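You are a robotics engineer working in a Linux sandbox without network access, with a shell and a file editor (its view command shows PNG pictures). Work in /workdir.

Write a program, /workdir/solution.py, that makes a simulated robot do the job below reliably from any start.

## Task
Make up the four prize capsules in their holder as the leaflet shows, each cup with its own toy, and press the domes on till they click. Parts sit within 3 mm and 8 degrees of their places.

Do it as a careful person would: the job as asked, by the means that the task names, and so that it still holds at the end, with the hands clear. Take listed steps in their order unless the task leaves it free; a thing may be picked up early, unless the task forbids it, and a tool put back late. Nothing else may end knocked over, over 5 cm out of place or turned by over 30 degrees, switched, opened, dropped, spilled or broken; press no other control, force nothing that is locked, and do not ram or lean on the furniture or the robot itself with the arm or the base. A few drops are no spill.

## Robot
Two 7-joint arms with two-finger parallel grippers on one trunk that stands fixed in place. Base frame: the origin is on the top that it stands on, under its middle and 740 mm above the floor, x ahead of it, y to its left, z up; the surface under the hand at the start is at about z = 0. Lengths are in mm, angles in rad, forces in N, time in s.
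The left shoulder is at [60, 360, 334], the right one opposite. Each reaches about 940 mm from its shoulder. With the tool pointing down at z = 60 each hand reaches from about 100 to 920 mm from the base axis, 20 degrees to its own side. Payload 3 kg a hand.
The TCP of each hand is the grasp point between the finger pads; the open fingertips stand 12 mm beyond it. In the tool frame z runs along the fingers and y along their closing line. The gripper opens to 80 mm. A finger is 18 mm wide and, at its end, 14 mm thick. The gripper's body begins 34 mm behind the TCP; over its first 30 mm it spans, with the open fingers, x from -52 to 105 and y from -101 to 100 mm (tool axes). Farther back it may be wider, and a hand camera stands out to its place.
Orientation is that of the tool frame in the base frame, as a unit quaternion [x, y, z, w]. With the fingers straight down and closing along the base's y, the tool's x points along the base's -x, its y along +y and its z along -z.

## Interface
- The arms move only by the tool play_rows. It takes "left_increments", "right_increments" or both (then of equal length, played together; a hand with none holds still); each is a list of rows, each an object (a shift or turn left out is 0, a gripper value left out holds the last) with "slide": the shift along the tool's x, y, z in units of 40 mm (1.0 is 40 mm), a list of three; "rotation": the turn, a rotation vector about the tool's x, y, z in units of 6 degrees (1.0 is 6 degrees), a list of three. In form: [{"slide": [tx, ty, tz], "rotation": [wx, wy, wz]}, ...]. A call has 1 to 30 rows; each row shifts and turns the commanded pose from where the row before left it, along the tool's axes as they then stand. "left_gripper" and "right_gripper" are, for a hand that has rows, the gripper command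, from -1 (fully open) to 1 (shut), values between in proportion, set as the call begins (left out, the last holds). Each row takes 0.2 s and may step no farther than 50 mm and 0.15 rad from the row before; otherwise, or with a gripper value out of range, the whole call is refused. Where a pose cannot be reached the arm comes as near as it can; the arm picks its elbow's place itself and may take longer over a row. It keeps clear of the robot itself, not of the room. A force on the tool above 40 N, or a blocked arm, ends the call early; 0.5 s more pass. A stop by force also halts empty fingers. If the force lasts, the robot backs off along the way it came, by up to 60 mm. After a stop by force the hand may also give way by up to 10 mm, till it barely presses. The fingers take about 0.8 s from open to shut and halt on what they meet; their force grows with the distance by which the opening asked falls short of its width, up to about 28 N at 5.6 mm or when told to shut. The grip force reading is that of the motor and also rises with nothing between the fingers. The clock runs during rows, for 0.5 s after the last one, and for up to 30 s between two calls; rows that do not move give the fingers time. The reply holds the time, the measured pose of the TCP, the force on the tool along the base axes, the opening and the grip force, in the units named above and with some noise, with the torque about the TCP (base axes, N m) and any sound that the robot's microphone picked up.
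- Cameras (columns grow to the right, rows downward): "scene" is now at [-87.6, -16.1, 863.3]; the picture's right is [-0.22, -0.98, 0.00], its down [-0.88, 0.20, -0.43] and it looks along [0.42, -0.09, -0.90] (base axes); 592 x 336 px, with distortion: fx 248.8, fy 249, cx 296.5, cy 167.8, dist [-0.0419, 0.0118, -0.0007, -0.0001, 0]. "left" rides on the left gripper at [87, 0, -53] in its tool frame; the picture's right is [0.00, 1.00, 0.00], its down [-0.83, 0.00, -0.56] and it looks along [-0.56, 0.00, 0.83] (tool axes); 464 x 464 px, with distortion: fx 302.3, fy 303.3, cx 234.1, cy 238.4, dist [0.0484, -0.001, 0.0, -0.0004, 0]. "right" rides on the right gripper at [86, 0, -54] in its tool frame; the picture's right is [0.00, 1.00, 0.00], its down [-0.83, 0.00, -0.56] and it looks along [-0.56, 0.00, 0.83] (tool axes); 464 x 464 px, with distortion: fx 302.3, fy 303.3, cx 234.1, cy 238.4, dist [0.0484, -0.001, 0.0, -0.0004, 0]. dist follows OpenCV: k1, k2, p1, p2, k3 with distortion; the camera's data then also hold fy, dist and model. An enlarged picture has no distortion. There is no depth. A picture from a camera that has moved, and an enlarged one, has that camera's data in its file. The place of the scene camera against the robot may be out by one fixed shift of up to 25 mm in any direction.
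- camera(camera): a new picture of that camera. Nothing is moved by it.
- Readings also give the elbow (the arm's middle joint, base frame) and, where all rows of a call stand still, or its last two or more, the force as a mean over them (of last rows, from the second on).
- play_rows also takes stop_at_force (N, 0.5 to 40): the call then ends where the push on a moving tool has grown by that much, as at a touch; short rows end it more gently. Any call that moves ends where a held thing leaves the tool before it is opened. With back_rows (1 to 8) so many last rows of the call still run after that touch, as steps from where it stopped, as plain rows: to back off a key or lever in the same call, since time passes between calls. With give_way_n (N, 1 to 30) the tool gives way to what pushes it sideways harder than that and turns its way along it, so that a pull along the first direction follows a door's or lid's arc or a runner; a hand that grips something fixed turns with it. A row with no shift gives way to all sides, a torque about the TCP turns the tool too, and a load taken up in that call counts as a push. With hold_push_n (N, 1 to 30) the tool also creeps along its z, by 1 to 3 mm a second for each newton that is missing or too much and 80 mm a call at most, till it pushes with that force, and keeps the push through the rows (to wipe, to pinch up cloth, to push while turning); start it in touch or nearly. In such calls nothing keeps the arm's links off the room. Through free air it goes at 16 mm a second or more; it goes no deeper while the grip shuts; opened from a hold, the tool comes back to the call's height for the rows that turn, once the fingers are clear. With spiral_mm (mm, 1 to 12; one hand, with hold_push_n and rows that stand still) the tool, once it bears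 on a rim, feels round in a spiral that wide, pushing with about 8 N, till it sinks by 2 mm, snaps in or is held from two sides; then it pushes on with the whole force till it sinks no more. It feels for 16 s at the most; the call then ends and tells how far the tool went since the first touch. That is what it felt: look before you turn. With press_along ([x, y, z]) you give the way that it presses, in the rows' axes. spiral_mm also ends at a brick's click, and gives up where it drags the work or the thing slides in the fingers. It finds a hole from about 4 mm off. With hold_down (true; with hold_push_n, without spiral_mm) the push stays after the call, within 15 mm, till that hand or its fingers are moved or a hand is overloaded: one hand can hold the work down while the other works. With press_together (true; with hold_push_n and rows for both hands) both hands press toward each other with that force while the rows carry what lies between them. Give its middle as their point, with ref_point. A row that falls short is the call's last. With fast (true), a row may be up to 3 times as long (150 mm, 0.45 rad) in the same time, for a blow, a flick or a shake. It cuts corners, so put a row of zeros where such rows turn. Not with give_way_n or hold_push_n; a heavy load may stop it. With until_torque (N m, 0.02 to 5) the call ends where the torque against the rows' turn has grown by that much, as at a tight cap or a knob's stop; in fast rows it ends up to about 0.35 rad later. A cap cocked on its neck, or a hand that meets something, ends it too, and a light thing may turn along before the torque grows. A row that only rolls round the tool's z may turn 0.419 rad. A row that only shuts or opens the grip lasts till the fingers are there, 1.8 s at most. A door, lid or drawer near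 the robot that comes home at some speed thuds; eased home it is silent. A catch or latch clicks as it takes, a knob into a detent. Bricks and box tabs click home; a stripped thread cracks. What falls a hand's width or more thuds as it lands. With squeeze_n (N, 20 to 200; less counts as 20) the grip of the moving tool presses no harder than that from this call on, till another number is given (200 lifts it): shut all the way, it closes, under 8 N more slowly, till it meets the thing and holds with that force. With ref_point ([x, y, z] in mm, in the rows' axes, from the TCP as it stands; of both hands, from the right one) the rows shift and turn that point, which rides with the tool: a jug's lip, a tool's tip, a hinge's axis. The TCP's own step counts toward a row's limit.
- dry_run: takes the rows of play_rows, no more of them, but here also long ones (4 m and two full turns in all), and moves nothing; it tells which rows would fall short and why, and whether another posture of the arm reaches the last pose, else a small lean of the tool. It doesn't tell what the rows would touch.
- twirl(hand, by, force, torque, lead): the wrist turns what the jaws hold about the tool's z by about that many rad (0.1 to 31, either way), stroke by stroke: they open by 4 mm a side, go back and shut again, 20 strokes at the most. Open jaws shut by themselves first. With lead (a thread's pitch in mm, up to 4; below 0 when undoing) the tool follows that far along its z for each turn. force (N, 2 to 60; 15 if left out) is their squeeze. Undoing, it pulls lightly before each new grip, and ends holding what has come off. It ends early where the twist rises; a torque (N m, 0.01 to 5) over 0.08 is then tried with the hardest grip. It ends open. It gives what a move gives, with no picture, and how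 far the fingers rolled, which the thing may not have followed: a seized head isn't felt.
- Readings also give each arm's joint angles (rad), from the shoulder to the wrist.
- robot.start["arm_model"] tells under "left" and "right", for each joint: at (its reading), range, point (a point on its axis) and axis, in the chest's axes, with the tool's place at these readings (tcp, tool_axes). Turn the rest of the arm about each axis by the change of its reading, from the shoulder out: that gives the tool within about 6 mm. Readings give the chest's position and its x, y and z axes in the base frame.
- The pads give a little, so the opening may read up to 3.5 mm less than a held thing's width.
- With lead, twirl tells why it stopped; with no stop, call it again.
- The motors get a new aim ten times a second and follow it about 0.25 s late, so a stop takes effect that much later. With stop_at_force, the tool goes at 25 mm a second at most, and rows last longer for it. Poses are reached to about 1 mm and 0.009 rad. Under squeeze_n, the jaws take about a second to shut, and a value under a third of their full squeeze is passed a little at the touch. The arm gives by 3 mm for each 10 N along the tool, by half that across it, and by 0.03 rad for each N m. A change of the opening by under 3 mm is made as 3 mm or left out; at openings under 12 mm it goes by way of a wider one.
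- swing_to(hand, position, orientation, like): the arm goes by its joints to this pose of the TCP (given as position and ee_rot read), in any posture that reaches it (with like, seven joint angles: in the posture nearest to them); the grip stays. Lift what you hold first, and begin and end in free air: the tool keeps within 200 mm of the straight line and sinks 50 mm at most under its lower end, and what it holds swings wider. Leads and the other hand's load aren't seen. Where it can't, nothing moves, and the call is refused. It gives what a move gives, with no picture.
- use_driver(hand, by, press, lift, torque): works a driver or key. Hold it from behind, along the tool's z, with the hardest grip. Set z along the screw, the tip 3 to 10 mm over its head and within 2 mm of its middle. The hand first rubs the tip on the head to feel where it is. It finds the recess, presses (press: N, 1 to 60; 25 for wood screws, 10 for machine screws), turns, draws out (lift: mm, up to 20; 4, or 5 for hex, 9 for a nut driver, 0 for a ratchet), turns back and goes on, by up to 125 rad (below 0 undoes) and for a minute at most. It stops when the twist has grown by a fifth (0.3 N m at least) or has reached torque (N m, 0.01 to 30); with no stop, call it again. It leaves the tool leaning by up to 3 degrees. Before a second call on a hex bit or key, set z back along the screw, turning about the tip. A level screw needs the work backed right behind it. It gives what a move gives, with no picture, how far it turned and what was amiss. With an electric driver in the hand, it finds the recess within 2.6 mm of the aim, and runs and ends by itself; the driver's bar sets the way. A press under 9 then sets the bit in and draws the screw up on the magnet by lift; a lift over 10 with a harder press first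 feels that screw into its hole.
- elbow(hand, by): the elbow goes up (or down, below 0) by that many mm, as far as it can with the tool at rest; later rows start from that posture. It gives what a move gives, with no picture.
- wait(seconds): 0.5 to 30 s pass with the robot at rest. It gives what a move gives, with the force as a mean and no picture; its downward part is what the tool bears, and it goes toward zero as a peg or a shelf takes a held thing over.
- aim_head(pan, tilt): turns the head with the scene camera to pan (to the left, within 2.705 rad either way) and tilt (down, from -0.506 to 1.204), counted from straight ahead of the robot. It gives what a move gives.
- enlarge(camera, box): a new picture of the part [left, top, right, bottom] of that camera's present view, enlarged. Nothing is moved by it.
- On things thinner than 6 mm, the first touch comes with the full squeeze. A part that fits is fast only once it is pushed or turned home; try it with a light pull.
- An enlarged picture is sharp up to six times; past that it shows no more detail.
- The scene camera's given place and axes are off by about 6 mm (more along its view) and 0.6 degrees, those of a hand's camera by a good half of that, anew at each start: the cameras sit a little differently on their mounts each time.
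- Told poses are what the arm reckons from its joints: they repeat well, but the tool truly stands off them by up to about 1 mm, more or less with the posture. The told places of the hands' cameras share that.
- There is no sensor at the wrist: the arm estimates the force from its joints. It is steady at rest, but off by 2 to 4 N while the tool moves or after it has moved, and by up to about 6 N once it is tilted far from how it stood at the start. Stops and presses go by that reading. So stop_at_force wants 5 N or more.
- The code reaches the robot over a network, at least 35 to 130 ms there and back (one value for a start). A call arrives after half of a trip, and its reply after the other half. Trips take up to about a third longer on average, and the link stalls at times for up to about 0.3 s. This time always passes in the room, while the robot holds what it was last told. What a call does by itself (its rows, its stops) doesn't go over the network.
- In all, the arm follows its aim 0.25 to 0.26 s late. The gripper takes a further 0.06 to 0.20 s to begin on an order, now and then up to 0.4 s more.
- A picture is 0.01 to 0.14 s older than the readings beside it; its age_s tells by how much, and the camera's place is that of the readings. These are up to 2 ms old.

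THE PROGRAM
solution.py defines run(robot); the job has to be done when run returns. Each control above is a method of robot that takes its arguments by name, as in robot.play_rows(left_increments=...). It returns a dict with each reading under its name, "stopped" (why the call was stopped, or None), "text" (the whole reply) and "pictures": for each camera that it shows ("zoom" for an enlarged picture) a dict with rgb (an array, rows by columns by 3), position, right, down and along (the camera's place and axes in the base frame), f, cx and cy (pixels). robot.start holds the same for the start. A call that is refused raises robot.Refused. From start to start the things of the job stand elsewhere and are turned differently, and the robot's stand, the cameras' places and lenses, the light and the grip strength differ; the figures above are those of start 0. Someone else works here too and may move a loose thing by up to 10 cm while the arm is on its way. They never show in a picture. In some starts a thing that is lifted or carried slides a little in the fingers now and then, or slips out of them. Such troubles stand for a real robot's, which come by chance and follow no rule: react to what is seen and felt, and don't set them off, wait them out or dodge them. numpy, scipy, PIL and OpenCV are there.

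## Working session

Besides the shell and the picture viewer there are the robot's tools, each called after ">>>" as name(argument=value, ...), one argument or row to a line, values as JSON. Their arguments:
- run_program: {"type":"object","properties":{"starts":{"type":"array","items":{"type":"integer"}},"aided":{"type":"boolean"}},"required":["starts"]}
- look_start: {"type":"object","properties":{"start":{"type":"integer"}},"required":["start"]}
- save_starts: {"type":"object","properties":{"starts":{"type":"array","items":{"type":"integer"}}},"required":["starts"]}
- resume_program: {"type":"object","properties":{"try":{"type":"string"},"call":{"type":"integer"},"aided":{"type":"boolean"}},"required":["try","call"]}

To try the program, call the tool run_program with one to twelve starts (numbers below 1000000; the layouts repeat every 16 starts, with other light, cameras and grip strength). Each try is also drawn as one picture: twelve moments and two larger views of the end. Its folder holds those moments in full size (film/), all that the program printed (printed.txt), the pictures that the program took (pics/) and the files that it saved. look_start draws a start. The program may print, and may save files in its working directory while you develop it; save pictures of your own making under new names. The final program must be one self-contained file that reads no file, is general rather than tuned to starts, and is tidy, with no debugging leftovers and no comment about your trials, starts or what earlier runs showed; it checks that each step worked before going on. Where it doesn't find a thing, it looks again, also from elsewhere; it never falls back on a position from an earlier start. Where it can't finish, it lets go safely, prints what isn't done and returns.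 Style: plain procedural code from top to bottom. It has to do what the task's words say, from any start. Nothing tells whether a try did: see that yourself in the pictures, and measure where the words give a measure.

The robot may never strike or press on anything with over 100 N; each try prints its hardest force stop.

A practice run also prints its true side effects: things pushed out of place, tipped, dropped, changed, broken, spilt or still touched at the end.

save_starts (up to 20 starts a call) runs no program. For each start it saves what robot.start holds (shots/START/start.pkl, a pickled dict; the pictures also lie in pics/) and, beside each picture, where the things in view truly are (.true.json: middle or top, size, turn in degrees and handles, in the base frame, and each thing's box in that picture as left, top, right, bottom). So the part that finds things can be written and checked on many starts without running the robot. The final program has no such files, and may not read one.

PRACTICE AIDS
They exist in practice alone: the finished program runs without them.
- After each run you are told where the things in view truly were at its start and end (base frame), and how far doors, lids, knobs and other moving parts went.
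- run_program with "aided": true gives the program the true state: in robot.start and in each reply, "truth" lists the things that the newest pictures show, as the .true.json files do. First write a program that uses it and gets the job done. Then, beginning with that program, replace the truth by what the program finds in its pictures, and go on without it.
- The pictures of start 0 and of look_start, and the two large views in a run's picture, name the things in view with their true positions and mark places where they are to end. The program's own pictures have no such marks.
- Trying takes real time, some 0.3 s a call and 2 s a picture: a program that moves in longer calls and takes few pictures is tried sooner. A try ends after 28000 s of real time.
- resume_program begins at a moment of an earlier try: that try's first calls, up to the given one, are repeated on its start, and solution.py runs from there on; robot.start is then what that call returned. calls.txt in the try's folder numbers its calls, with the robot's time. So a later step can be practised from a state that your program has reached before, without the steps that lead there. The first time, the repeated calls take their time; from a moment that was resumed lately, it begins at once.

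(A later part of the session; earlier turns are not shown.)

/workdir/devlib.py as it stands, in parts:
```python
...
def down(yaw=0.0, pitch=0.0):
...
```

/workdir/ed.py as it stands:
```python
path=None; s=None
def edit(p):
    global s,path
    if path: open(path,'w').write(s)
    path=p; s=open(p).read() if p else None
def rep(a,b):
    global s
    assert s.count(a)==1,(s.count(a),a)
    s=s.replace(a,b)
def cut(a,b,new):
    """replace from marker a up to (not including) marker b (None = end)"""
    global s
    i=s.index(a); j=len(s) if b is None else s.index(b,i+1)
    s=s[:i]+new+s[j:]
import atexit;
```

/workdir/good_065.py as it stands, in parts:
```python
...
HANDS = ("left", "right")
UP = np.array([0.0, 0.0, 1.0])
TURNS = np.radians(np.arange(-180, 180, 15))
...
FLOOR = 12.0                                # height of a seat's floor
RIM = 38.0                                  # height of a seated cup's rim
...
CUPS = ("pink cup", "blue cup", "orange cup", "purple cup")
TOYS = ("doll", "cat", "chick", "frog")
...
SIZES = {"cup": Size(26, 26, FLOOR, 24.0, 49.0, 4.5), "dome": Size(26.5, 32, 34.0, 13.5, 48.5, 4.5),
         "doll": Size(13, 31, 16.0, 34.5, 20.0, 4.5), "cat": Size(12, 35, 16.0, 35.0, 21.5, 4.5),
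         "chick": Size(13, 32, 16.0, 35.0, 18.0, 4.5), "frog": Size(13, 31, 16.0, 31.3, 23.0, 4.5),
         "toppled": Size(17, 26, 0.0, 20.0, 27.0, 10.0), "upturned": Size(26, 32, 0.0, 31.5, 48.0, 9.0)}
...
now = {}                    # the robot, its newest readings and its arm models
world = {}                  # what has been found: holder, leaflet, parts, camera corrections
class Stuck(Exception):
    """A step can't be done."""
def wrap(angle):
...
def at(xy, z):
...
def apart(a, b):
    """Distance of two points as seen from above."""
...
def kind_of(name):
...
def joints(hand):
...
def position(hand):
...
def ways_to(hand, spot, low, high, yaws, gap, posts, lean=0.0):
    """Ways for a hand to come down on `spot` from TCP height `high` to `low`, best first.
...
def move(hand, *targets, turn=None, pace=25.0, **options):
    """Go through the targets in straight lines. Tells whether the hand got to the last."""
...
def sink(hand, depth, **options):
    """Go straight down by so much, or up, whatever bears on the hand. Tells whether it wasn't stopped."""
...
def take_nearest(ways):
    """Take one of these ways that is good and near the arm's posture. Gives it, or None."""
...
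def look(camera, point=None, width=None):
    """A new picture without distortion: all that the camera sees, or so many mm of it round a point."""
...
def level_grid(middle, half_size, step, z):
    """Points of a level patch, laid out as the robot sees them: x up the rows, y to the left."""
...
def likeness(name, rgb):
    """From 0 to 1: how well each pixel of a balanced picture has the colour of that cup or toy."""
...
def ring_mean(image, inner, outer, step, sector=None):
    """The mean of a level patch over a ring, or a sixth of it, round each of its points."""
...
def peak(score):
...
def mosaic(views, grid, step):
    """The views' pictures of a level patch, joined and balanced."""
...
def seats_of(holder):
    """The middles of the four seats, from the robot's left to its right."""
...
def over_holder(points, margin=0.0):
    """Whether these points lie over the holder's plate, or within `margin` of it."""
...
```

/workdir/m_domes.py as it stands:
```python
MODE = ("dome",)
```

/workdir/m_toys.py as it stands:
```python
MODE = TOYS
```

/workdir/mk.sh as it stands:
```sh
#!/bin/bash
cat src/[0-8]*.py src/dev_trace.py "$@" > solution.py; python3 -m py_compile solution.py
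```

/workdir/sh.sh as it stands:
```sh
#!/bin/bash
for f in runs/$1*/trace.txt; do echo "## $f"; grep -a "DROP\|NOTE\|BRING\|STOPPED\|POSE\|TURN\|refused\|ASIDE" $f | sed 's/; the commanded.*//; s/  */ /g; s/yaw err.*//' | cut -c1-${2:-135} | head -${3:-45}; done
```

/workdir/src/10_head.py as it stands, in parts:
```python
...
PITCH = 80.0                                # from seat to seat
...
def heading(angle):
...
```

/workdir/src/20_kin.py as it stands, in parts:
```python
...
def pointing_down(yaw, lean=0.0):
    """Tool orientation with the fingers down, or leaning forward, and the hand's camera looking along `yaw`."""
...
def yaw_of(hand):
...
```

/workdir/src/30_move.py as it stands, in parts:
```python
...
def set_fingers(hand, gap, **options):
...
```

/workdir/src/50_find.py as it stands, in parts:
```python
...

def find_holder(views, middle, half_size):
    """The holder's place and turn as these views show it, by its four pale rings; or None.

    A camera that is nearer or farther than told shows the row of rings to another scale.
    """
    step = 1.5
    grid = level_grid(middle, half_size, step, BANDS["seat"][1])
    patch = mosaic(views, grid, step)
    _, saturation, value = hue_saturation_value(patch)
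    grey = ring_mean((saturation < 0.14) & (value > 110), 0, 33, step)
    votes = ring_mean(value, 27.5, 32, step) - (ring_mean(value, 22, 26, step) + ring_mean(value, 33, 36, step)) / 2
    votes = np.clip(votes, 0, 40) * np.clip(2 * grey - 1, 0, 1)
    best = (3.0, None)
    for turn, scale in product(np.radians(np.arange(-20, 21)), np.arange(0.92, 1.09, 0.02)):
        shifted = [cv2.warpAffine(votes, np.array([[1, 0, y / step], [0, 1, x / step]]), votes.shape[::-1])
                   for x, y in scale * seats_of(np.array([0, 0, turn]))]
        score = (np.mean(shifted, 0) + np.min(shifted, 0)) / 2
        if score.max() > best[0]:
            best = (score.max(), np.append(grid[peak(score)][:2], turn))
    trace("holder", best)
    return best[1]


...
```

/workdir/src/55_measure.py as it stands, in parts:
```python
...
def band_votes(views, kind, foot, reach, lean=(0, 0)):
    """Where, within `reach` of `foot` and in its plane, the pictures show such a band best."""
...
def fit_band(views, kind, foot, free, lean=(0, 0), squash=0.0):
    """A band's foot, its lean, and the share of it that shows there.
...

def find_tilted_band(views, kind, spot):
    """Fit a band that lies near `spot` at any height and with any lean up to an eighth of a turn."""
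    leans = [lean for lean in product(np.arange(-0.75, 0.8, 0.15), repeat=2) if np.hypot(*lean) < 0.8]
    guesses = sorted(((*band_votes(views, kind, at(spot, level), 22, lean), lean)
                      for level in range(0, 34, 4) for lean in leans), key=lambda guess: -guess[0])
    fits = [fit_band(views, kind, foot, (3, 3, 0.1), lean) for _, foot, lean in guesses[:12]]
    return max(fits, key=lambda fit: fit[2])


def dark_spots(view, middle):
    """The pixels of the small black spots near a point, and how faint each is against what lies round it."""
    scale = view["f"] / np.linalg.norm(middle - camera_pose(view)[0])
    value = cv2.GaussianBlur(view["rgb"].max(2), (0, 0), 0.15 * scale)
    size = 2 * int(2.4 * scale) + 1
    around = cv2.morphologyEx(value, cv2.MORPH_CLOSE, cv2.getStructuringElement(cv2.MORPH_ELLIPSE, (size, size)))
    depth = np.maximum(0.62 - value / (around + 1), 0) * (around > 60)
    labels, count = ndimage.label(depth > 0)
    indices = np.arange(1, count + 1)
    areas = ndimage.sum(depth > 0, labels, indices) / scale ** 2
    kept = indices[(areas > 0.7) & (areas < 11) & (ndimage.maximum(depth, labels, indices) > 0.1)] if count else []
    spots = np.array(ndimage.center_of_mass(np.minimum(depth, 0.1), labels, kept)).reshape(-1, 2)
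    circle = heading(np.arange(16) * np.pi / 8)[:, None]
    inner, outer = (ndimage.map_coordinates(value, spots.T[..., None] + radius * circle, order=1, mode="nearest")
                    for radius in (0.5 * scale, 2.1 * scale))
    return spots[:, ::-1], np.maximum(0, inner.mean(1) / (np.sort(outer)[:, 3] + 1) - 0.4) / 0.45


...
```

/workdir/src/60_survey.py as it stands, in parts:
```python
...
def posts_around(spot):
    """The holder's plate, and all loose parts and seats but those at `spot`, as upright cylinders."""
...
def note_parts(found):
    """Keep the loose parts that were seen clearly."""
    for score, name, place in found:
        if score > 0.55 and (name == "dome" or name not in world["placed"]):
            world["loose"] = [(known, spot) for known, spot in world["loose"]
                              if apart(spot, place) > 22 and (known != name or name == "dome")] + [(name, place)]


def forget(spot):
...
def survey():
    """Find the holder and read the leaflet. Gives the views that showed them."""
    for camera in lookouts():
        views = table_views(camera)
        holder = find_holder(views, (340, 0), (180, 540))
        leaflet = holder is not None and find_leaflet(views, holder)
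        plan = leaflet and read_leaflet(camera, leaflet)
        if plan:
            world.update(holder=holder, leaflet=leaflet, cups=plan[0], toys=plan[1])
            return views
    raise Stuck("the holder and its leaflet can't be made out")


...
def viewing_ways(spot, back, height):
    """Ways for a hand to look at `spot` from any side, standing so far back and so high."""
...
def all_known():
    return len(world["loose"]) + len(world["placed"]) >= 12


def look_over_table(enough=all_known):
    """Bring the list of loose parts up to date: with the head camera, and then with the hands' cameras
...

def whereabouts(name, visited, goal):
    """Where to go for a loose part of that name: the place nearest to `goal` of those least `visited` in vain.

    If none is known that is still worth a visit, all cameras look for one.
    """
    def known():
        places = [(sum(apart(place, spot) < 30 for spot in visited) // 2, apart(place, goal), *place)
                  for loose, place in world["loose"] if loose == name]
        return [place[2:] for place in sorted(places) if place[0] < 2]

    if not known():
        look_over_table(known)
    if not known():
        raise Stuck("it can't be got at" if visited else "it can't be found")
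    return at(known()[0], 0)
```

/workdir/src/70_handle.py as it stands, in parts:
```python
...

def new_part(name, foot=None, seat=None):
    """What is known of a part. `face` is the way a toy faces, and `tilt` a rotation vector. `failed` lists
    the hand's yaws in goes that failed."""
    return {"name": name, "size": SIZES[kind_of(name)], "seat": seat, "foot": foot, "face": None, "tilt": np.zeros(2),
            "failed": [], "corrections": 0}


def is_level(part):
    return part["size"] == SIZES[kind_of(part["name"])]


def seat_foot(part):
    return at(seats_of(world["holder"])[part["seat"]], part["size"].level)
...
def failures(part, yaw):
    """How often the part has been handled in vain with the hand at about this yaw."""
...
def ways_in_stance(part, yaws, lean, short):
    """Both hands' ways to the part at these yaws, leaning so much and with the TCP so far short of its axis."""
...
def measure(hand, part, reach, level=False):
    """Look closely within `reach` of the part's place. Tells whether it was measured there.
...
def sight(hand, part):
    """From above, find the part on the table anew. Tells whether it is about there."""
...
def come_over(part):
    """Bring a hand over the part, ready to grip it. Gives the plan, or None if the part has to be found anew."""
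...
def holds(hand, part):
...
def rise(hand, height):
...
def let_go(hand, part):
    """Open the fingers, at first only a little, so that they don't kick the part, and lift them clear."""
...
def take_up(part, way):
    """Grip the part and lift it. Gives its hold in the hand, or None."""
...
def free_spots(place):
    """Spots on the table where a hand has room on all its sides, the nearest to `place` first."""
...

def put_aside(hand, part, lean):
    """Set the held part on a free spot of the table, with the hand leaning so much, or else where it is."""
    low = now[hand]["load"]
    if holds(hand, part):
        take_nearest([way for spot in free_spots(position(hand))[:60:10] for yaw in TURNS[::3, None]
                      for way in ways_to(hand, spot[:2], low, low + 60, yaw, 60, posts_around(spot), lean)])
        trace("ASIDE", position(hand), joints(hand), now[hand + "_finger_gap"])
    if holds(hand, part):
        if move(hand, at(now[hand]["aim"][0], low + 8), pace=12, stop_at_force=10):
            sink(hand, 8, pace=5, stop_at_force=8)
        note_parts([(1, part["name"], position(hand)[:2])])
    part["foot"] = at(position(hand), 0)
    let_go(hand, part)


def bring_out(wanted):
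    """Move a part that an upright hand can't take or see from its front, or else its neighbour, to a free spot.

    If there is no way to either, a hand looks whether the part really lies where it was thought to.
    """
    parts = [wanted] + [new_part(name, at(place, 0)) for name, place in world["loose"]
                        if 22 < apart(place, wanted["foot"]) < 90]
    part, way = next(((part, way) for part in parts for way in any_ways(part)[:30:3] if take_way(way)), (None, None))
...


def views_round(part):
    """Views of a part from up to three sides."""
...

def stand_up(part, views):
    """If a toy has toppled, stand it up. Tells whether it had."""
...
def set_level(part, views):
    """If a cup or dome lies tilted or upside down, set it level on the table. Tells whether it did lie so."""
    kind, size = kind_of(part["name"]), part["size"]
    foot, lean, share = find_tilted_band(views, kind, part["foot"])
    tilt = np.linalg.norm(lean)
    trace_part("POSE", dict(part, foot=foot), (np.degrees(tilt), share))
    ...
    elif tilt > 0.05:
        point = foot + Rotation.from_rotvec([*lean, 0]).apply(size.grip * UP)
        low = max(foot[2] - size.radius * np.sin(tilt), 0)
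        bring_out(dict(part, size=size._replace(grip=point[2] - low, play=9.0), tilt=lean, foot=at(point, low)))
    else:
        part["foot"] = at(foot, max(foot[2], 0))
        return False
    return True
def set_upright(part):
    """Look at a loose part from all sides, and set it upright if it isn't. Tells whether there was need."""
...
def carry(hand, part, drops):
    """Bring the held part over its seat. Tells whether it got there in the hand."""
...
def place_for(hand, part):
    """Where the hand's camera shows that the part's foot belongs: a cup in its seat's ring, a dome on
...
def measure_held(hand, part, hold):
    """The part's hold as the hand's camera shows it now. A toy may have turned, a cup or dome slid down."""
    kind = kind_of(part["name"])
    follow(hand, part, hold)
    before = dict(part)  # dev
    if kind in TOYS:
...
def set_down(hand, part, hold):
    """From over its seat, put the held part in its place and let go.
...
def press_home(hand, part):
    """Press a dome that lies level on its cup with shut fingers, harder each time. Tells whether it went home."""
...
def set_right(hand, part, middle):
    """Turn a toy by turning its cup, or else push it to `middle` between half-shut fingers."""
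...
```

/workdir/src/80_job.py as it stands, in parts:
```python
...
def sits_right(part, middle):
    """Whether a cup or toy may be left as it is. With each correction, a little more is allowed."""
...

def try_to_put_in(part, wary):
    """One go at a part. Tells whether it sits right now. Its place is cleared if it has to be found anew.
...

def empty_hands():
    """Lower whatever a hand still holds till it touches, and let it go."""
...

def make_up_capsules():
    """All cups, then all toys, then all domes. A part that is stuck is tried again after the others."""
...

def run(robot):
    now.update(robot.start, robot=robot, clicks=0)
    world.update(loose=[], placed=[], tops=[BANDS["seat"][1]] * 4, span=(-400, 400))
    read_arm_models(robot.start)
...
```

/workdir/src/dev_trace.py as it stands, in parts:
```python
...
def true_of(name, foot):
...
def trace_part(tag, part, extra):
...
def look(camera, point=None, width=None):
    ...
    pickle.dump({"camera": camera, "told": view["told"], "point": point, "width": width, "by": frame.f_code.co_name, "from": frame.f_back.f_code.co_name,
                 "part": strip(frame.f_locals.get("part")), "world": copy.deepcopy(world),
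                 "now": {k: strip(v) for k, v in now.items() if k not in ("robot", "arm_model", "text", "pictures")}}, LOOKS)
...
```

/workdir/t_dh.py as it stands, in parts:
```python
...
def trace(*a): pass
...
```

View /workdir/tmp.png

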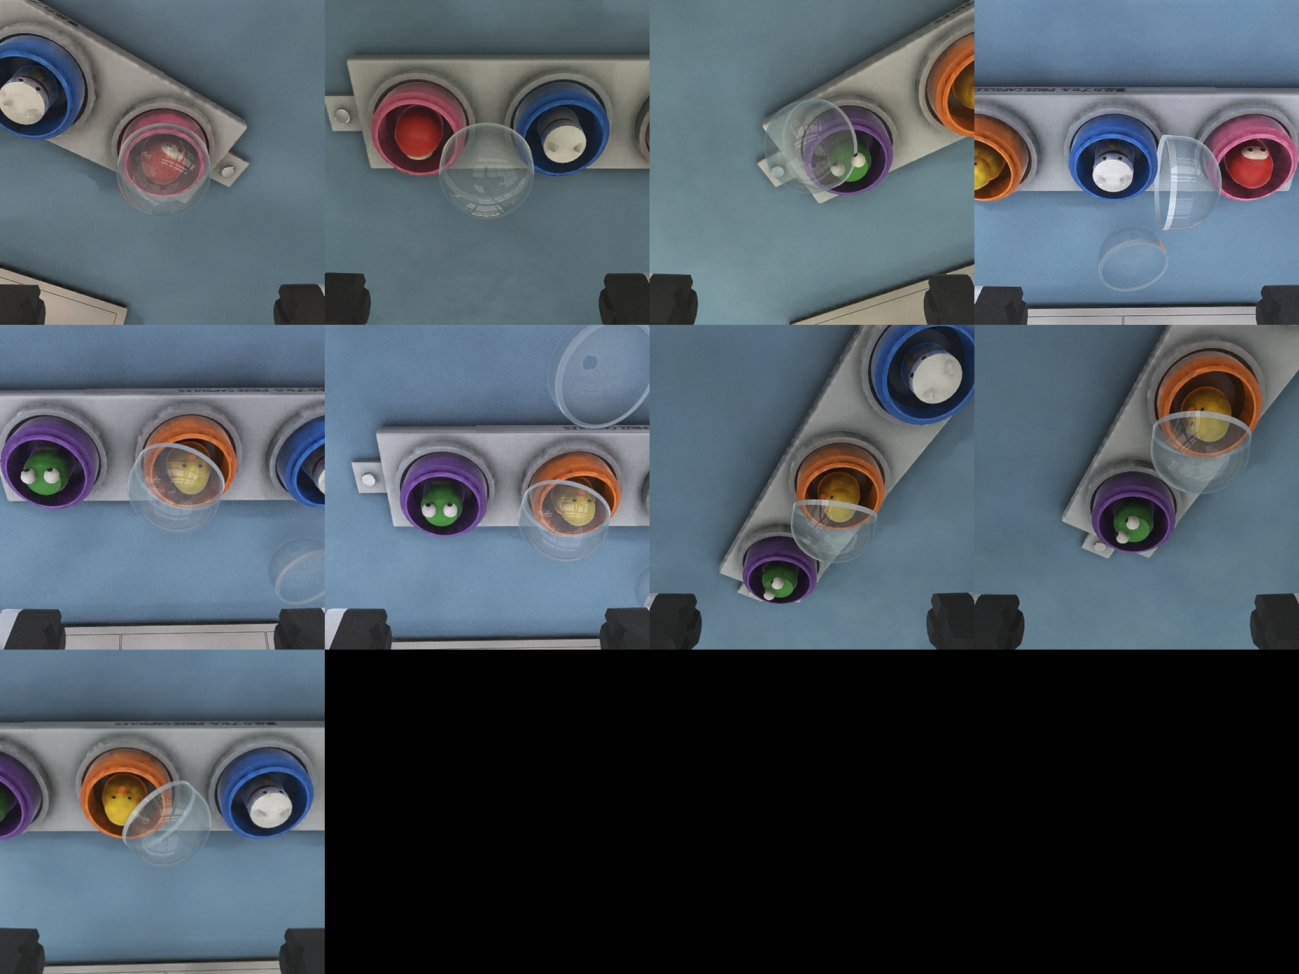

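```bash
cd /workdir && rm -rf src_bak65 && cp -r src src_bak65 && cat > tmp_ed.py <<'EOF'
from ed import *
edit('src/55_measure.py')
cut('def find_tilted_band','def dark_spots','''def find_tilted_band(views, kind, spot, reach):
    """Fit a band within `reach` of `spot`, at any height up to 34 over it and with any lean up to an eighth of a turn.

    Closed capsules are passed over.
    """
    leans = [lean for lean in product(np.arange(-0.75, 0.8, 0.15), repeat=2) if np.hypot(*lean) < 0.8]
    closed = seats_of(world["holder"])[np.equal(world["done"], 3)]
    guesses = [(*band_votes(views, kind, spot + level * UP, reach, lean), lean)
               for level in range(0, 34, 4) for lean in leans]
    guesses.sort(key=lambda guess: -guess[0] * all(apart(guess[1], seat) > 12 for seat in closed))
    fits = [fit_band(views, kind, foot, (3, 3, 0.1), lean) for _, foot, lean in guesses[:12]]
    return max(fits, key=lambda fit: fit[2])


''')
edit('src/60_survey.py')
rep('''    for score, name, place in found:
        if score > 0.55 and (name == "dome" or name not in world["placed"]):''','''    placed = [part["name"] for parts, done in zip(world["capsules"], world["done"]) for part in parts[:min(done, 2)]]
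    for score, name, place in found:
        if score > 0.55 and name not in placed:''')
rep('''            world.update(holder=holder, leaflet=leaflet, cups=plan[0], toys=plan[1])
''','''            capsules = [[new_part(name, seat=seat) for name in (*pair, "dome")] for seat, pair in enumerate(zip(*plan))]
            world.update(holder=holder, leaflet=leaflet, capsules=capsules)
''')
rep('len(world["placed"]) >= 12','sum(world["done"]) >= 12')
cut('def whereabouts',None,'''def look_over_holder(toy):
    """Note a toy that a hand's camera shows in a cup or on the holder's plate. The cat doesn't show on the plate."""
    holder, step = world["holder"], 1.5
    way = take_nearest([way for hand in HANDS
                        for way in ways_to(hand, holder[:2], 220, 220, holder[2] + TURNS[::12], 80, [])])
    if way:
        grid = level_grid(holder[:2], (60, 200), step, 32.0)
        patch = mosaic([look(way["hand"])], grid, step)
        like = likeness(toy, patch) * (1 - np.max([likeness(cup, patch) for cup in CUPS], 0))
        in_cup = np.any([np.linalg.norm(grid[..., :2] - seat, axis=2) < 12
                         for seat, done in zip(seats_of(holder), world["done"]) if done], 0)
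        score = ring_mean(like, 0, 11, step) * (in_cup if toy == "cat" else over_holder(grid))
        trace("on holder", toy, score.max(), grid[peak(score)][:2] - holder[:2])
        note_parts([(score.max(), toy, grid[peak(score)][:2])])


def whereabouts(part):
    """Where to go for a part: the place nearest to its seat of those least visited in vain.

    If none is known that is still worth a visit, all cameras look for one.
    """
    def known():
        places = [(visits(part, place) // 2, apart(place, seat_foot(part)), *place)
                  for name, place in world["loose"] if name == part["name"]]
        return [place[2:] for place in sorted(places) if place[0] < 2]

    if not known():
        look_over_table(known)
    if not known() and part["name"] in TOYS:
        look_over_holder(part["name"])
    if not known():
        raise Stuck("it can't be got at" if part["visited"] else "it can't be found")
    return at(known()[0], 0)
''')
edit('src/70_handle.py')
cut('def new_part','def is_level','''def new_part(name, foot=None, seat=None):
    """What is known of a part. `face` is the way a toy faces, and `tilt` a rotation vector. `failed` lists
    the hand's yaws in goes that failed, `visited` where it was sought, and `hitches` why it got stuck."""
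    return {"name": name, "size": SIZES[kind_of(name)], "seat": seat, "foot": foot, "face": None, "tilt": np.zeros(2),
            "goes": 0, "corrections": 0, "failed": [], "visited": [], "hitches": []}


def visits(part, place):
    return sum(apart(place, spot) < 30 for spot in part["visited"])


''')
cut('def put_aside','def bring_out','''def lower_aside(hand, part, lean):
    """Lower the held part over a free spot of the table, with the hand leaning so much, or else where it is."""
    low = now[hand]["load"]
    if holds(hand, part):
        take_nearest([way for spot in free_spots(position(hand))[:60:10] for yaw in TURNS[::3, None]
                      for way in ways_to(hand, spot[:2], low, low + 60, yaw, 60, posts_around(spot), lean)])
        trace("ASIDE", position(hand), joints(hand), now[hand + "_finger_gap"])
    if holds(hand, part) and move(hand, at(now[hand]["aim"][0], low + 8), pace=12, stop_at_force=10):
        sink(hand, 8, pace=5, stop_at_force=8)


def put_aside(hand, part, lean):
    lower_aside(hand, part, lean)
    if holds(hand, part):
        note_parts([(1, part["name"], position(hand)[:2])])
    part["foot"] = at(position(hand), 0)
    let_go(hand, part)


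''')
cut('def views_round','def stand_up','''def bring_out_tilted(part, foot, lean):
    """Move a cup or dome that lies with its foot there and with that lean to a free spot."""
    size = part["size"]
    point = foot + Rotation.from_rotvec([*lean, 0]).apply(size.grip * UP)
    low = max(foot[2] - size.radius * np.sin(np.linalg.norm(lean)), 0)
    bring_out(dict(part, size=size._replace(grip=point[2] - low, play=9.0), tilt=lean, foot=at(point, low)))


def views_round(part):
    """Views of a part from up to three sides."""
    ways, views = viewing_ways(part["foot"], 30, part["foot"][2] + 110), []
    while len(views) < 3 and (way := take_nearest(ways)):
        if not (views or part["name"] == "dome" or sight(way["hand"], part)):
            break
        views.append(look(way["hand"], part["foot"] + 14 * UP, 4 * part["size"].radius + 55))
        ways = [later for later in ways if abs(wrap(later["yaw"] - way["yaw"])) > 1.2]
    return views


def take_leaning(part, yaws):
    """Take a part with the hand leaning forward as far as there is room for. Gives the way, or None."""
    way = take_nearest([dict(way, cost=way["cost"] - 30 * lean + 3 * failures(part, yaw))
                        for lean in (0.6, 0.48, 0.25, 0) for yaw in yaws
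                        for way in ways_in_stance(part, [yaw], lean, 4)])
    if not way:
        bring_out(part)
    trace("TURN", part["name"], way and way["lean"])
    return way if way and take_up(part, way) else None


def turn_over(part, yaws, lean, height):
    """Take a part with the hand leaning forward, and let it go at that height with the hand leaning back so much."""
    way = take_leaning(part, yaws)
    if way:
        now[way["hand"]]["load"] = height
        put_aside(way["hand"], part, lean)
        forget(part["foot"])
        look_over_table()


def tip_out(toy, seat):
    """Take the cup in which a toy lies out of its seat, empty it over the table, and set it down."""
    cup, own_toy, _ = world["capsules"][seat]
    held = dict(cup, foot=seat_foot(cup), size=cup["size"]._replace(grip=28.0))
    way = take_leaning(held, TURNS[::3])
    world["done"][seat], own_toy["foot"] = 0, None
    if way:
        hand, upright = way["hand"], now[way["hand"]]["load"]
        now[hand]["load"] = 55.0
        lower_aside(hand, held, -1.45)
        note_parts([(1, toy["name"], position(hand)[:2])])
        rise(hand, 115)
        now[hand]["load"] = upright
        put_aside(hand, held, way["lean"])
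        look_over_table()
    cup["foot"] = held["foot"]


def lift_off_holder(spot):
    """If a dome lies on the holder near `spot`, move it to the table. Tells whether one was seen."""
    dome = new_part("dome", at(spot, 20))
    views = views_round(dome)
    if not views:
        return False
    foot, lean, share = find_tilted_band(views, "dome", dome["foot"], 45)
    trace_part("POSE on holder", dict(dome, foot=foot), (np.degrees(np.linalg.norm(lean)), share))
    if share < (0.45 if all_known() else 0.3):
        return False
    if any(apart(foot, seat) < 6 for seat in seats_of(world["holder"])):
        foot[2] = max(foot[2], RIM)     # the fingers stay over the cup's rim
    bring_out_tilted(dome, foot, lean)
    return True


''')
rep('''    kind, size = kind_of(part["name"]), part["size"]
    foot, lean, share = find_tilted_band(views, kind, part["foot"])
''','''    kind = kind_of(part["name"])
    foot, lean, share = find_tilted_band(views, kind, at(part["foot"], 0), 22)
''')
cut('''        point = foot + Rotation.from_rotvec([*lean, 0]).apply(size.grip * UP)
        low = max(foot[2] - size.radius * np.sin(tilt), 0)''','''    else:
        part["foot"] = at(foot, max(foot[2], 0))''','''        bring_out_tilted(part, foot, lean)
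''')
edit('src/80_job.py')
cut('def try_to_put_in','def empty_hands','''def locate(part):
    """Choose the place at which to go for a part. Tells whether it can be gone for there.

    A toy in another's cup, or in its own with no face to be seen, is tipped out instead.
    """
    spot, seats = whereabouts(part), seats_of(world["holder"])
    seat = int(np.argmin(np.linalg.norm(seats - spot[:2], axis=1)))
    if part["name"] in TOYS and apart(spot, seats[seat]) < 18 and world["done"][seat]:
        if seat != part["seat"] or visits(part, spot):
            trace("TIP OUT", part["name"], seat)
            tip_out(part, seat)
            return False
        spot = seat_foot(part)
    elif part["name"] in TOYS and over_holder(spot):
        spot = at(spot, FLOOR)
    part["visited"].append(spot)
    part.update(foot=spot.copy(), face=None)
    return True


def start_over(part, spot):
    """Look for a part that got away at `spot`. If that is by the holder, a dome may have stayed on it,
    and the toys in the open capsules have to be measured again."""
    part.update(foot=None, face=None)
    look_over_table()
    if over_holder(spot, 50):
        world["done"] = [1 if done == 2 else done for done in world["done"]]
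        for _ in range(3 * (part["name"] == "dome")):
            if not lift_off_holder(spot):
                break


def try_to_put_in(part):
    """One go at a part. Tells whether it sits right now. Its place is cleared if it has to be found anew.

    After a mishap, it isn't taken for granted that the part stands upright.
    """
    name = part["name"]
    if part["foot"] is None and not locate(part):
        return False
    trace("=====", part["name"], part["seat"], part["foot"])
    wary = part["goes"] > 2 or part["failed"] or over_holder(part["foot"], part["size"].radius - 5)
    plan = None if wary and set_upright(part) else come_over(part)
    if not plan:
        part["foot"] = None
        return False
    pick, drops = plan
    hand = pick["hand"]
    if name != "dome" and apart(part["foot"], seat_foot(part)) < 15:
        forget(part["foot"])
        middle = place_for(hand, part)
        if sits_right(part, middle):
            return True
        part["corrections"] += 1
        if name in TOYS:
            set_right(hand, part, middle)
            return False
    hold = take_up(part, pick)
    if not hold:
        look_over_table()
        if len(part["failed"]) > 1 and part["foot"][2] < 6:
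            part["foot"] = None
        return False
    if not carry(hand, part, drops):
        trace_part("LOST", part, (now["stopped"], now[hand + "_finger_gap"], position(hand)))
        part["failed"].append(pick["yaw"])
        spot = position(hand)
        put_aside(hand, part, 0)
        start_over(part, spot)
        return False
    set_down(hand, part, hold)
    if name != "dome":
        return measure(hand, part, 9) and sits_right(part, place_for(hand, part))
    if press_home(hand, part):
        return True
    start_over(part, seat_foot(part))
    return False


''')
cut('def make_up_capsules','def run(','''def next_part():
    """The part that is due: all cups, then all toys, then all domes. One that got stuck comes after the others."""
    def order(part):
        return len(part["hitches"]) // 2, world["done"][part["seat"]], len(part["hitches"])

    due = [parts[done] for parts, done in zip(world["capsules"], world["done"]) if done < 3]
    return min((part for part in due if len(part["hitches"]) < 3), key=order, default=None)


def make_up_capsules():
    while part := next_part():
        part["goes"] += 1
        try:
            if try_to_put_in(part):
                world["done"][part["seat"]] += 1
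            elif part["goes"] >= 16:
                raise Stuck("it doesn't get into its place")
        except (Stuck, now["robot"].Refused) as reason:
            trace("NOTE stuck", part["name"], reason)
            part.update(goes=0, visited=[], hitches=part["hitches"] + [reason])
            empty_hands()
    for seat, (parts, done) in enumerate(zip(world["capsules"], world["done"])):
        if done < 3:
            print(f"Not done in capsule {seat + 1} from the left: {', '.join(part['name'] for part in parts[done:])}.",
                  f"The {parts[done]['name']}: {parts[done]['hitches'][-1]}.")


''')
rep('world.update(loose=[], placed=[], ','world.update(loose=[], done=[0] * 4, ')
edit(None)
EOF
python3 tmp_ed.py; grep -n '"placed"\|"cups"\|"toys"' src/*.py
```

```text
(no output)
```

```bash
cd /workdir && cat > tmp_ed.py <<'EOF'
from ed import *
edit('src/70_handle.py')
rep('''    way = take_leaning(held, TURNS[::3])
    world["done"][seat], own_toy["foot"] = 0, None
''','''    world["done"][seat], own_toy["foot"] = 0, None
    way = take_leaning(held, TURNS[::3])
''')
edit('src/60_survey.py')
rep('world["done"]) if done], 0)','world["done"]) if done in (1, 2)], 0)')
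edit('src/80_job.py')
cut('def locate','def try_to_put_in','''def locate(part):
    """Choose the place at which to go for a part. Tells whether it can be gone for there.

    A toy in another's cup, or in its own with no face to be seen, is tipped out instead.
    """
    spot, seats = whereabouts(part), seats_of(world["holder"])
    seat = int(np.argmin(np.linalg.norm(seats - spot[:2], axis=1)))
    part["visited"].append(spot.copy())
    if part["name"] in TOYS and apart(spot, seats[seat]) < 18 and world["done"][seat] in (1, 2):
        if seat != part["seat"] or visits(part, spot) > 1:
            trace("TIP OUT", part["name"], seat)
            tip_out(part, seat)
            return False
        spot = seat_foot(part)
    elif part["name"] in TOYS and over_holder(spot):
        spot = at(spot, FLOOR)
    part.update(foot=spot, face=None)
    return True


def start_over(part, spot):
    """Look for a part that got away at `spot`. If that is by the holder, a dome may have stayed on it,
    and the toys in the open capsules have to be measured again."""
    part.update(foot=None, face=None)
    look_over_table()
    if over_holder(spot, 50):
        for _ in range(3):
            if part["name"] != "dome" or not lift_off_holder(spot):
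                break
        world["done"] = [1 if done == 2 else done for done in world["done"]]


''')
edit(None)
EOF
python3 tmp_ed.py; cat > e31.py <<'EOF'


plain_carry, DONE, RNG = carry, set(), []


def carry(hand, part, drops):
    if not RNG:
        RNG.append(np.random.default_rng(int(abs(world["holder"][0] * 1e6)) % 100000))
    rng, key = RNG[0], (part["name"], part["seat"])
    if key in DONE or part["name"] not in MODE:
        return plain_carry(hand, part, drops)
    if not plain_carry(hand, part, drops):
        return False
    DONE.add(key)
    seat, mode = seat_foot(part), "dome"
    if part["name"] == "dome":
        move(hand, at(seat[:2] + [rng.uniform(-14, 14), rng.choice([-1, 1]) * rng.uniform(0, 40)], position(hand)[2]))
    else:
        mode = rng.choice(["lean", "lean", "niche", "wrong"])
        empty = [k for k in range(4) if world["done"][k] == 1 and abs(k - part["seat"]) == 1]
        if mode == "wrong" and empty:
            move(hand, at(seats_of(world["holder"])[empty[0]], position(hand)[2]))
        elif mode == "niche":
            move(hand, at(seat[:2] + [rng.choice([-26, 26]), -40 if part["seat"] < 2 else 40], position(hand)[2]))
            sink(hand, position(hand)[2] - 62)
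        else:
            yaw = yaw_of(hand)
            move(hand, at(seat[:2] - 15 * heading(yaw), 85), turn=pointing_down(yaw, 0.55))
            move(hand, at(seat[:2] + 17 * heading(yaw), 80), turn=pointing_down(yaw, -1.1))
    here = position(hand)
    set_fingers(hand, now[hand + "_finger_gap"] + 7)
    set_fingers(hand, 70)
    move(hand, position(hand) + 40 * UP, turn=pointing_down(yaw_of(hand)))
    look(hand)
    t = true_of(part["name"], here)
    trace("DROP", mode, part["name"], part["seat"], (here - seat).round(), "->", t and (np.array(t["centre"]) - at(seat, 0)).round(), t and t["tilt"])
    return False
EOF
sed -i 's/^\(for f in.*\)POSE/\1TIP OUT\\|on holder\\|POSE/' sh.sh; ./mk.sh e31.py m_toys.py
```

```text
(no output)
```

>>> run_program(
  starts=[2],
  aided=true,
)

```text
start 2: the program crashed; ended at 17 s after 16 calls; force stops 0; side effects: none; picture: runs/069_start2/film.png
truly, at the start (base frame, mm): pink capsule cup middle [413.0, 207.0, 13.0], turned 65.0 degrees; toy doll middle [412.0, -326.0, 16.0], turned -104.0 degrees; blue capsule cup middle [484.0, 336.0, 13.0], turned -51.0 degrees; toy cat middle [473.0, 81.0, 18.0], turned 173.0 degrees; orange capsule cup middle [241.0, 124.0, 13.0], turned -25.0 degrees; toy chick middle [222.0, -39.0, 16.0], turned 14.0 degrees; purple capsule cup middle [283.0, 261.0, 13.0], turned -164.0 degrees; toy frog middle [481.0, 134.0, 15.0], turned 174.0 degrees; clear capsule dome middle [262.0, -409.0, 16.0], turned 126.0 degrees; clear capsule dome middle [175.0, -198.0, 16.0], turned 146.0 degrees; clear capsule dome middle [448.0, -25.0, 16.0], turned -136.0 degrees; clear capsule dome middle [406.0, -538.0, 16.0], turned 43.0 degrees; capsule leaflet middle [632.0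, -27.0, 133.0], turned -88.0 degrees; gift box leaflet middle [901.0, 280.0, 133.0], turned 90.0 degrees
truly, at the end (base frame, mm): toy doll middle [412.0, -326.0, 16.0], turned -104.0 degrees; blue capsule cup middle [484.0, 336.0, 13.0], turned -51.0 degrees; toy cat middle [473.0, 81.0, 18.0], turned 173.0 degrees; orange capsule cup middle [241.0, 124.0, 13.0], turned -25.0 degrees; toy chick middle [222.0, -39.0, 16.0], turned 14.0 degrees; purple capsule cup middle [283.0, 261.0, 13.0], turned -164.0 degrees; toy frog middle [481.0, 134.0, 15.0], turned 174.0 degrees; clear capsule dome middle [262.0, -409.0, 16.0], turned 126.0 degrees; clear capsule dome middle [175.0, -198.0, 16.0], turned 146.0 degrees; clear capsule dome middle [448.0, -25.0, 16.0], turned -136.0 degrees; clear capsule dome middle [406.0, -538.0, 16.0], turned 43.0 degrees; capsule leaflet middle [632.0, -27.0, 133.0], turned -88.0 degrees
Traceback (most recent call last):
  File "solution.py", line 1805, in run
    settle_cameras(survey())
    ~~~~~~~~~~~~~~^^^^^^^^^^
  File "solution.py", line 1077, in settle_cameras
    holder = calibrate(hand)
  File "solution.py", line 1057, in calibrate
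    found = find_holder([look(hand)], holder[:2], (90, 220)) if take_way(way) else None
                         ~~~~^^^^^^
  File "solution.py", line 1853, in look
    pickle.dump({"camera": camera, "told": view["told"], "point": point, "width": width, "by": frame.f_code.co_name, "from": frame.f_back.f_code.co_name,
    ~~~~~~~~~~~^^^^^^^^^^^^^^^^^^^^^^^^^^^^^^^^^^^^^^^^^^^^^^^^^^^^^^^^^^^^^^^^^^^^^^^^^^^^^^^^^^^^^^^^^^^^^^^^^^^^^^^^^^^^^^^^^^^^^^^^^^^^^^^^^^^^^^^^^^
_pickle.PicklingError: Can't pickle <class '<run_path>.Size'>: import of module '<run_path>' failed
```

```bash
cd /workdir && ./sh.sh 069 150 60
```

```text
## runs/069_start2/trace.txt
```

```bash
cd /workdir && sed -i 's/"world": copy.deepcopy(world),/"world": copy.deepcopy(dict(world, capsules=[[strip(p) for p in c] for c in world.get("capsules", [])])),/' src/dev_trace.py && ./mk.sh e31.py m_toys.py
```

```text
(no output)
```

>>> run_program(
  starts=[2],
  aided=true,
)

```text
start 2: the program crashed; ended at 812 s after 515 calls; force stops 0; side effects: none; picture: runs/070_start2/film.png
truly, at the start (base frame, mm): pink capsule cup middle [413.0, 207.0, 13.0], turned 65.0 degrees; toy doll middle [412.0, -326.0, 16.0], turned -104.0 degrees; blue capsule cup middle [484.0, 336.0, 13.0], turned -51.0 degrees; toy cat middle [473.0, 81.0, 18.0], turned 173.0 degrees; orange capsule cup middle [241.0, 124.0, 13.0], turned -25.0 degrees; toy chick middle [222.0, -39.0, 16.0], turned 14.0 degrees; purple capsule cup middle [283.0, 261.0, 13.0], turned -164.0 degrees; toy frog middle [481.0, 134.0, 15.0], turned 174.0 degrees; clear capsule dome middle [262.0, -409.0, 16.0], turned 126.0 degrees; clear capsule dome middle [175.0, -198.0, 16.0], turned 146.0 degrees; clear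 capsule dome middle [448.0, -25.0, 16.0], turned -136.0 degrees; clear capsule dome middle [406.0, -538.0, 16.0], turned 43.0 degrees; capsule leaflet middle [632.0, -27.0, 133.0], turned -88.0 degrees; gift box leaflet middle [901.0, 280.0, 133.0], turned 90.0 degrees
truly, at the end (base frame, mm): pink capsule cup middle [340.0, 40.0, 25.0], turned 80.0 degrees; toy doll middle [340.0, 40.0, 32.0], turned -88.0 degrees; blue capsule cup middle [340.0, -40.0, 25.0], turned -48.0 degrees; toy chick middle [222.0, -39.0, 16.0], turned 14.0 degrees; toy frog middle [481.0, 134.0, 15.0], turned 174.0 degrees; clear capsule dome middle [262.0, -409.0, 16.0], turned 126.0 degrees; clear capsule dome middle [175.0, -198.0, 16.0], turned 146.0 degrees; clear capsule dome middle [400.0, 159.0, 16.0], turned -136.0 degrees; clear capsule dome middle [406.0, -538.0, 16.0], turned 43.0 degrees; capsule leaflet middle [632.0, -27.0, 133.0], turned -88.0 degrees
Traceback (most recent call last):
  File "solution.py", line 1808, in run
    make_up_capsules()
    ~~~~~~~~~~~~~~~~^^
  File "solution.py", line 1781, in make_up_capsules
    if try_to_put_in(part):
       ~~~~~~~~~~~~~^^^^^^
  File "solution.py", line 1721, in try_to_put_in
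    plan = None if wary and set_upright(part) else come_over(part)
                                                   ~~~~~~~~~^^^^^^
  File "solution.py", line 1282, in come_over
    if part["foot"][2] < 6 and not sight(hand, part):
                                   ~~~~~^^^^^^^^^^^^
  File "solution.py", line 1252, in sight
    name, view = part["name"], look(hand)
                               ~~~~^^^^^^
  File "solution.py", line 1853, in look
    pickle.dump({"camera": camera, "told": view["told"], "point": point, "width": width, "by": frame.f_code.co_name, "from": frame.f_back.f_code.co_name,
    ~~~~~~~~~~~^^^^^^^^^^^^^^^^^^^^^^^^^^^^^^^^^^^^^^^^^^^^^^^^^^^^^^^^^^^^^^^^^^^^^^^^^^^^^^^^^^^^^^^^^^^^^^^^^^^^^^^^^^^^^^^^^^^^^^^^^^^^^^^^^^^^^^^^^^
_pickle.PicklingError: Can't pickle <class '<run_path>.Stuck'>: import of module '<run_path>' failed
```

```bash
cd /workdir && ./sh.sh 070 150 60
```

```text
## runs/070_start2/trace.txt
[202] DROP wrong doll 0 [ -1. -80. 67.] -> [ 2. -85. 32.] 58
[325] on holder doll 1.0 [ 0. 36.]
[325] TIP OUT doll 1
[330] TURN blue cup 0.6
[349] ASIDE [179.9 80.1 114.9] [ 0.52 1.17 0.78 1.48 -0. 2.05 0.71] 47.9
[354] ASIDE [179.9 79.7 114.7] [ 0.51 1.17 0.78 1.48 -0.01 2.05 0.71] 47.9
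[360] STOPPED play_rows stopped in row 7 (right hand): the force on the tool changed by as much as was asked
[401] POSE blue cup [164.43 91.93 25.19] None (20.70706168769425, 0.25462962962962965) 
[416] TURN blue cup 0.6
[434] ASIDE [140.1 79.9 115.1] [ 0.47 1.19 0.87 1.58 -0.02 1.97 0.79] 47.2
[463] POSE blue cup [144.16 93.87 0.58] None (0.5891010283393807, 0.7407407407407407) | err [ 0.16 -0.13 0.58] tilt 0
[504] POSE doll [343.26 293.92 0. ] None [ 102.96 -108.19] | err [-0.74 1.92 8. ] tilt 105
[510] TURN doll 0.48
[527] ASIDE [300.1 220.6 86. ] [-0.05 1.25 1.1 2.02 0.06 0.43 1.37] 24.8
[559] POSE doll [301.5 218.14 0. ] None [-0. -0.] | err [-0.5 1.14 0. ] tilt 0
[628] DROP niche cat 1 [ 26. -40. 46.] -> [ 29. -41. 30.] 0
[660] POSE cat [385. -70.5 0. ] None [136.86 -52.71] | err [ 16. 10.5 -12. ] tilt 0
[666] BRING OUT dome right 0 0 216.67 [445. -24. 0.]
[679] ASIDE [399.9 160.1 73.8] [ 0.96 0.6 0.04 1.94 -0.04 0.61 0.23] 46.9
[689] TURN cat None
[707] POSE cat [379.99 -82.72 0. ] None [168.93 112.2 ] | err [ 10.99 -1.72 -12. ] tilt 0
[707] NOTE no way [372.46 -80.69 0. ]
[707] TURN cat None
[712] NOTE no way [379.99 -82.72 0. ]
[736] POSE cat [374.28 -93.18 0. ] None [ 91.61 -56.04] | err [ 5.28 -12.18 -12. ] tilt 0
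[736] NOTE no way [376.52 -95.45 0. ]
[736] TURN cat None
[807] on holder cat 0.0 [ 3. -127.5]
[807] NOTE stuck cat it can't be got at
```

```bash
cd /workdir && cat > tmp_ed.py <<'EOF'
from ed import *
edit('src/70_handle.py')
rep('put_aside(hand, held, way["lean"])','put_aside(hand, held, 0.8 * way["lean"])')
edit('src/50_find.py')
rep('''def find_holder(''','''def nooks_of(holder):
    """The places beside the seats where a toy can come to stand on the holder's plate."""
    places = np.array(list(product((-28, 28), (-150, -PITCH, 0, PITCH, 150))))
    return holder[:2] + places @ heading(holder[2] + np.array([0, np.pi / 2])).T


def find_holder(''')
edit('src/80_job.py')
rep('part["hitches"] + [reason]','part["hitches"] + [str(reason)]')
cut('def locate','def start_over','''def locate(part):
    """Choose the place at which to go for a part. Tells whether it can be gone for there.

    A toy that has fallen on the holder's plate, into another's cup, or into its own with no face to be seen,
    is brought back to the table instead.
    """
    spot, seats = whereabouts(part), seats_of(world["holder"])
    part["visited"].append(spot.copy())
    if part["name"] in TOYS and part["failed"]:
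        seat = int(np.argmin(np.linalg.norm(seats - spot[:2], axis=1)))
        nook = min(nooks_of(world["holder"]), key=lambda nook: apart(nook, spot))
        if apart(spot, seats[seat]) < 18 and world["done"][seat] in (1, 2):
            if seat != part["seat"] or visits(part, spot) > 1:
                trace("TIP OUT", part["name"], seat)
                tip_out(part, seat)
                return False
            spot = seat_foot(part)
        elif apart(spot, nook) < 30 and visits(part, spot) % 2:
            bring_out(dict(part, size=part["size"]._replace(play=8.0), foot=at(nook, FLOOR)))
            return False
    part.update(foot=spot, face=None)
    return True


''')
edit(None)
EOF
python3 tmp_ed.py; ./mk.sh e31.py m_toys.py
```

```text
(no output)
```

>>> run_program(
  starts=[2],
  aided=true,
)

```text
start 2: the program ran to its end; ended at 2299 s after 1426 calls; force stops 0; side effects: none; picture: runs/071_start2/film.png
truly, at the start (base frame, mm): pink capsule cup middle [413.0, 207.0, 13.0], turned 65.0 degrees; toy doll middle [412.0, -326.0, 16.0], turned -104.0 degrees; blue capsule cup middle [484.0, 336.0, 13.0], turned -51.0 degrees; toy cat middle [473.0, 81.0, 18.0], turned 173.0 degrees; orange capsule cup middle [241.0, 124.0, 13.0], turned -25.0 degrees; toy chick middle [222.0, -39.0, 16.0], turned 14.0 degrees; purple capsule cup middle [283.0, 261.0, 13.0], turned -164.0 degrees; toy frog middle [481.0, 134.0, 15.0], turned 174.0 degrees; clear capsule dome middle [262.0, -409.0, 16.0], turned 126.0 degrees; clear capsule dome middle [175.0, -198.0, 16.0], turned 146.0 degrees; clear capsule dome middle [448.0, -25.0, 16.0], turned -136.0 degrees; clear capsule dome middle [406.0, -538.0, 16.0], turned 43.0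 degrees; capsule leaflet middle [632.0, -27.0, 133.0], turned -88.0 degrees; gift box leaflet middle [901.0, 280.0, 133.0], turned 90.0 degrees
truly, at the end (base frame, mm): pink capsule cup middle [340.0, 40.0, 25.0], turned 80.0 degrees; toy doll middle [340.0, 40.0, 32.0], turned -89.0 degrees; blue capsule cup middle [340.0, -40.0, 25.0], turned 150.0 degrees; toy cat middle [79.0, -222.0, 11.0], turned -99.0 degrees; orange capsule cup middle [340.0, -120.0, 25.0], turned 85.0 degrees; toy chick middle [34.0, 252.0, 12.0], turned 117.0 degrees; purple capsule cup middle [340.0, -200.0, 25.0], turned 137.0 degrees; toy frog middle [365.0, -160.0, 27.0], turned -91.0 degrees; clear capsule dome middle [262.0, -409.0, 16.0], turned 126.0 degrees; clear capsule dome middle [175.0, -198.0, 16.0], turned 146.0 degrees; clear capsule dome middle [340.0, 40.0, 50.0], turned -152.0 degrees; clear capsule dome middle [406.0, -538.0, 16.0], turned 43.0 degrees
Not done in capsule 2 from the left: cat, dome. The cat: it can't be got at.
Not done in capsule 3 from the left: chick, dome. The chick: it can't be got at.
Not done in capsule 4 from the left: frog, dome. The frog: it can't be got at.
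```

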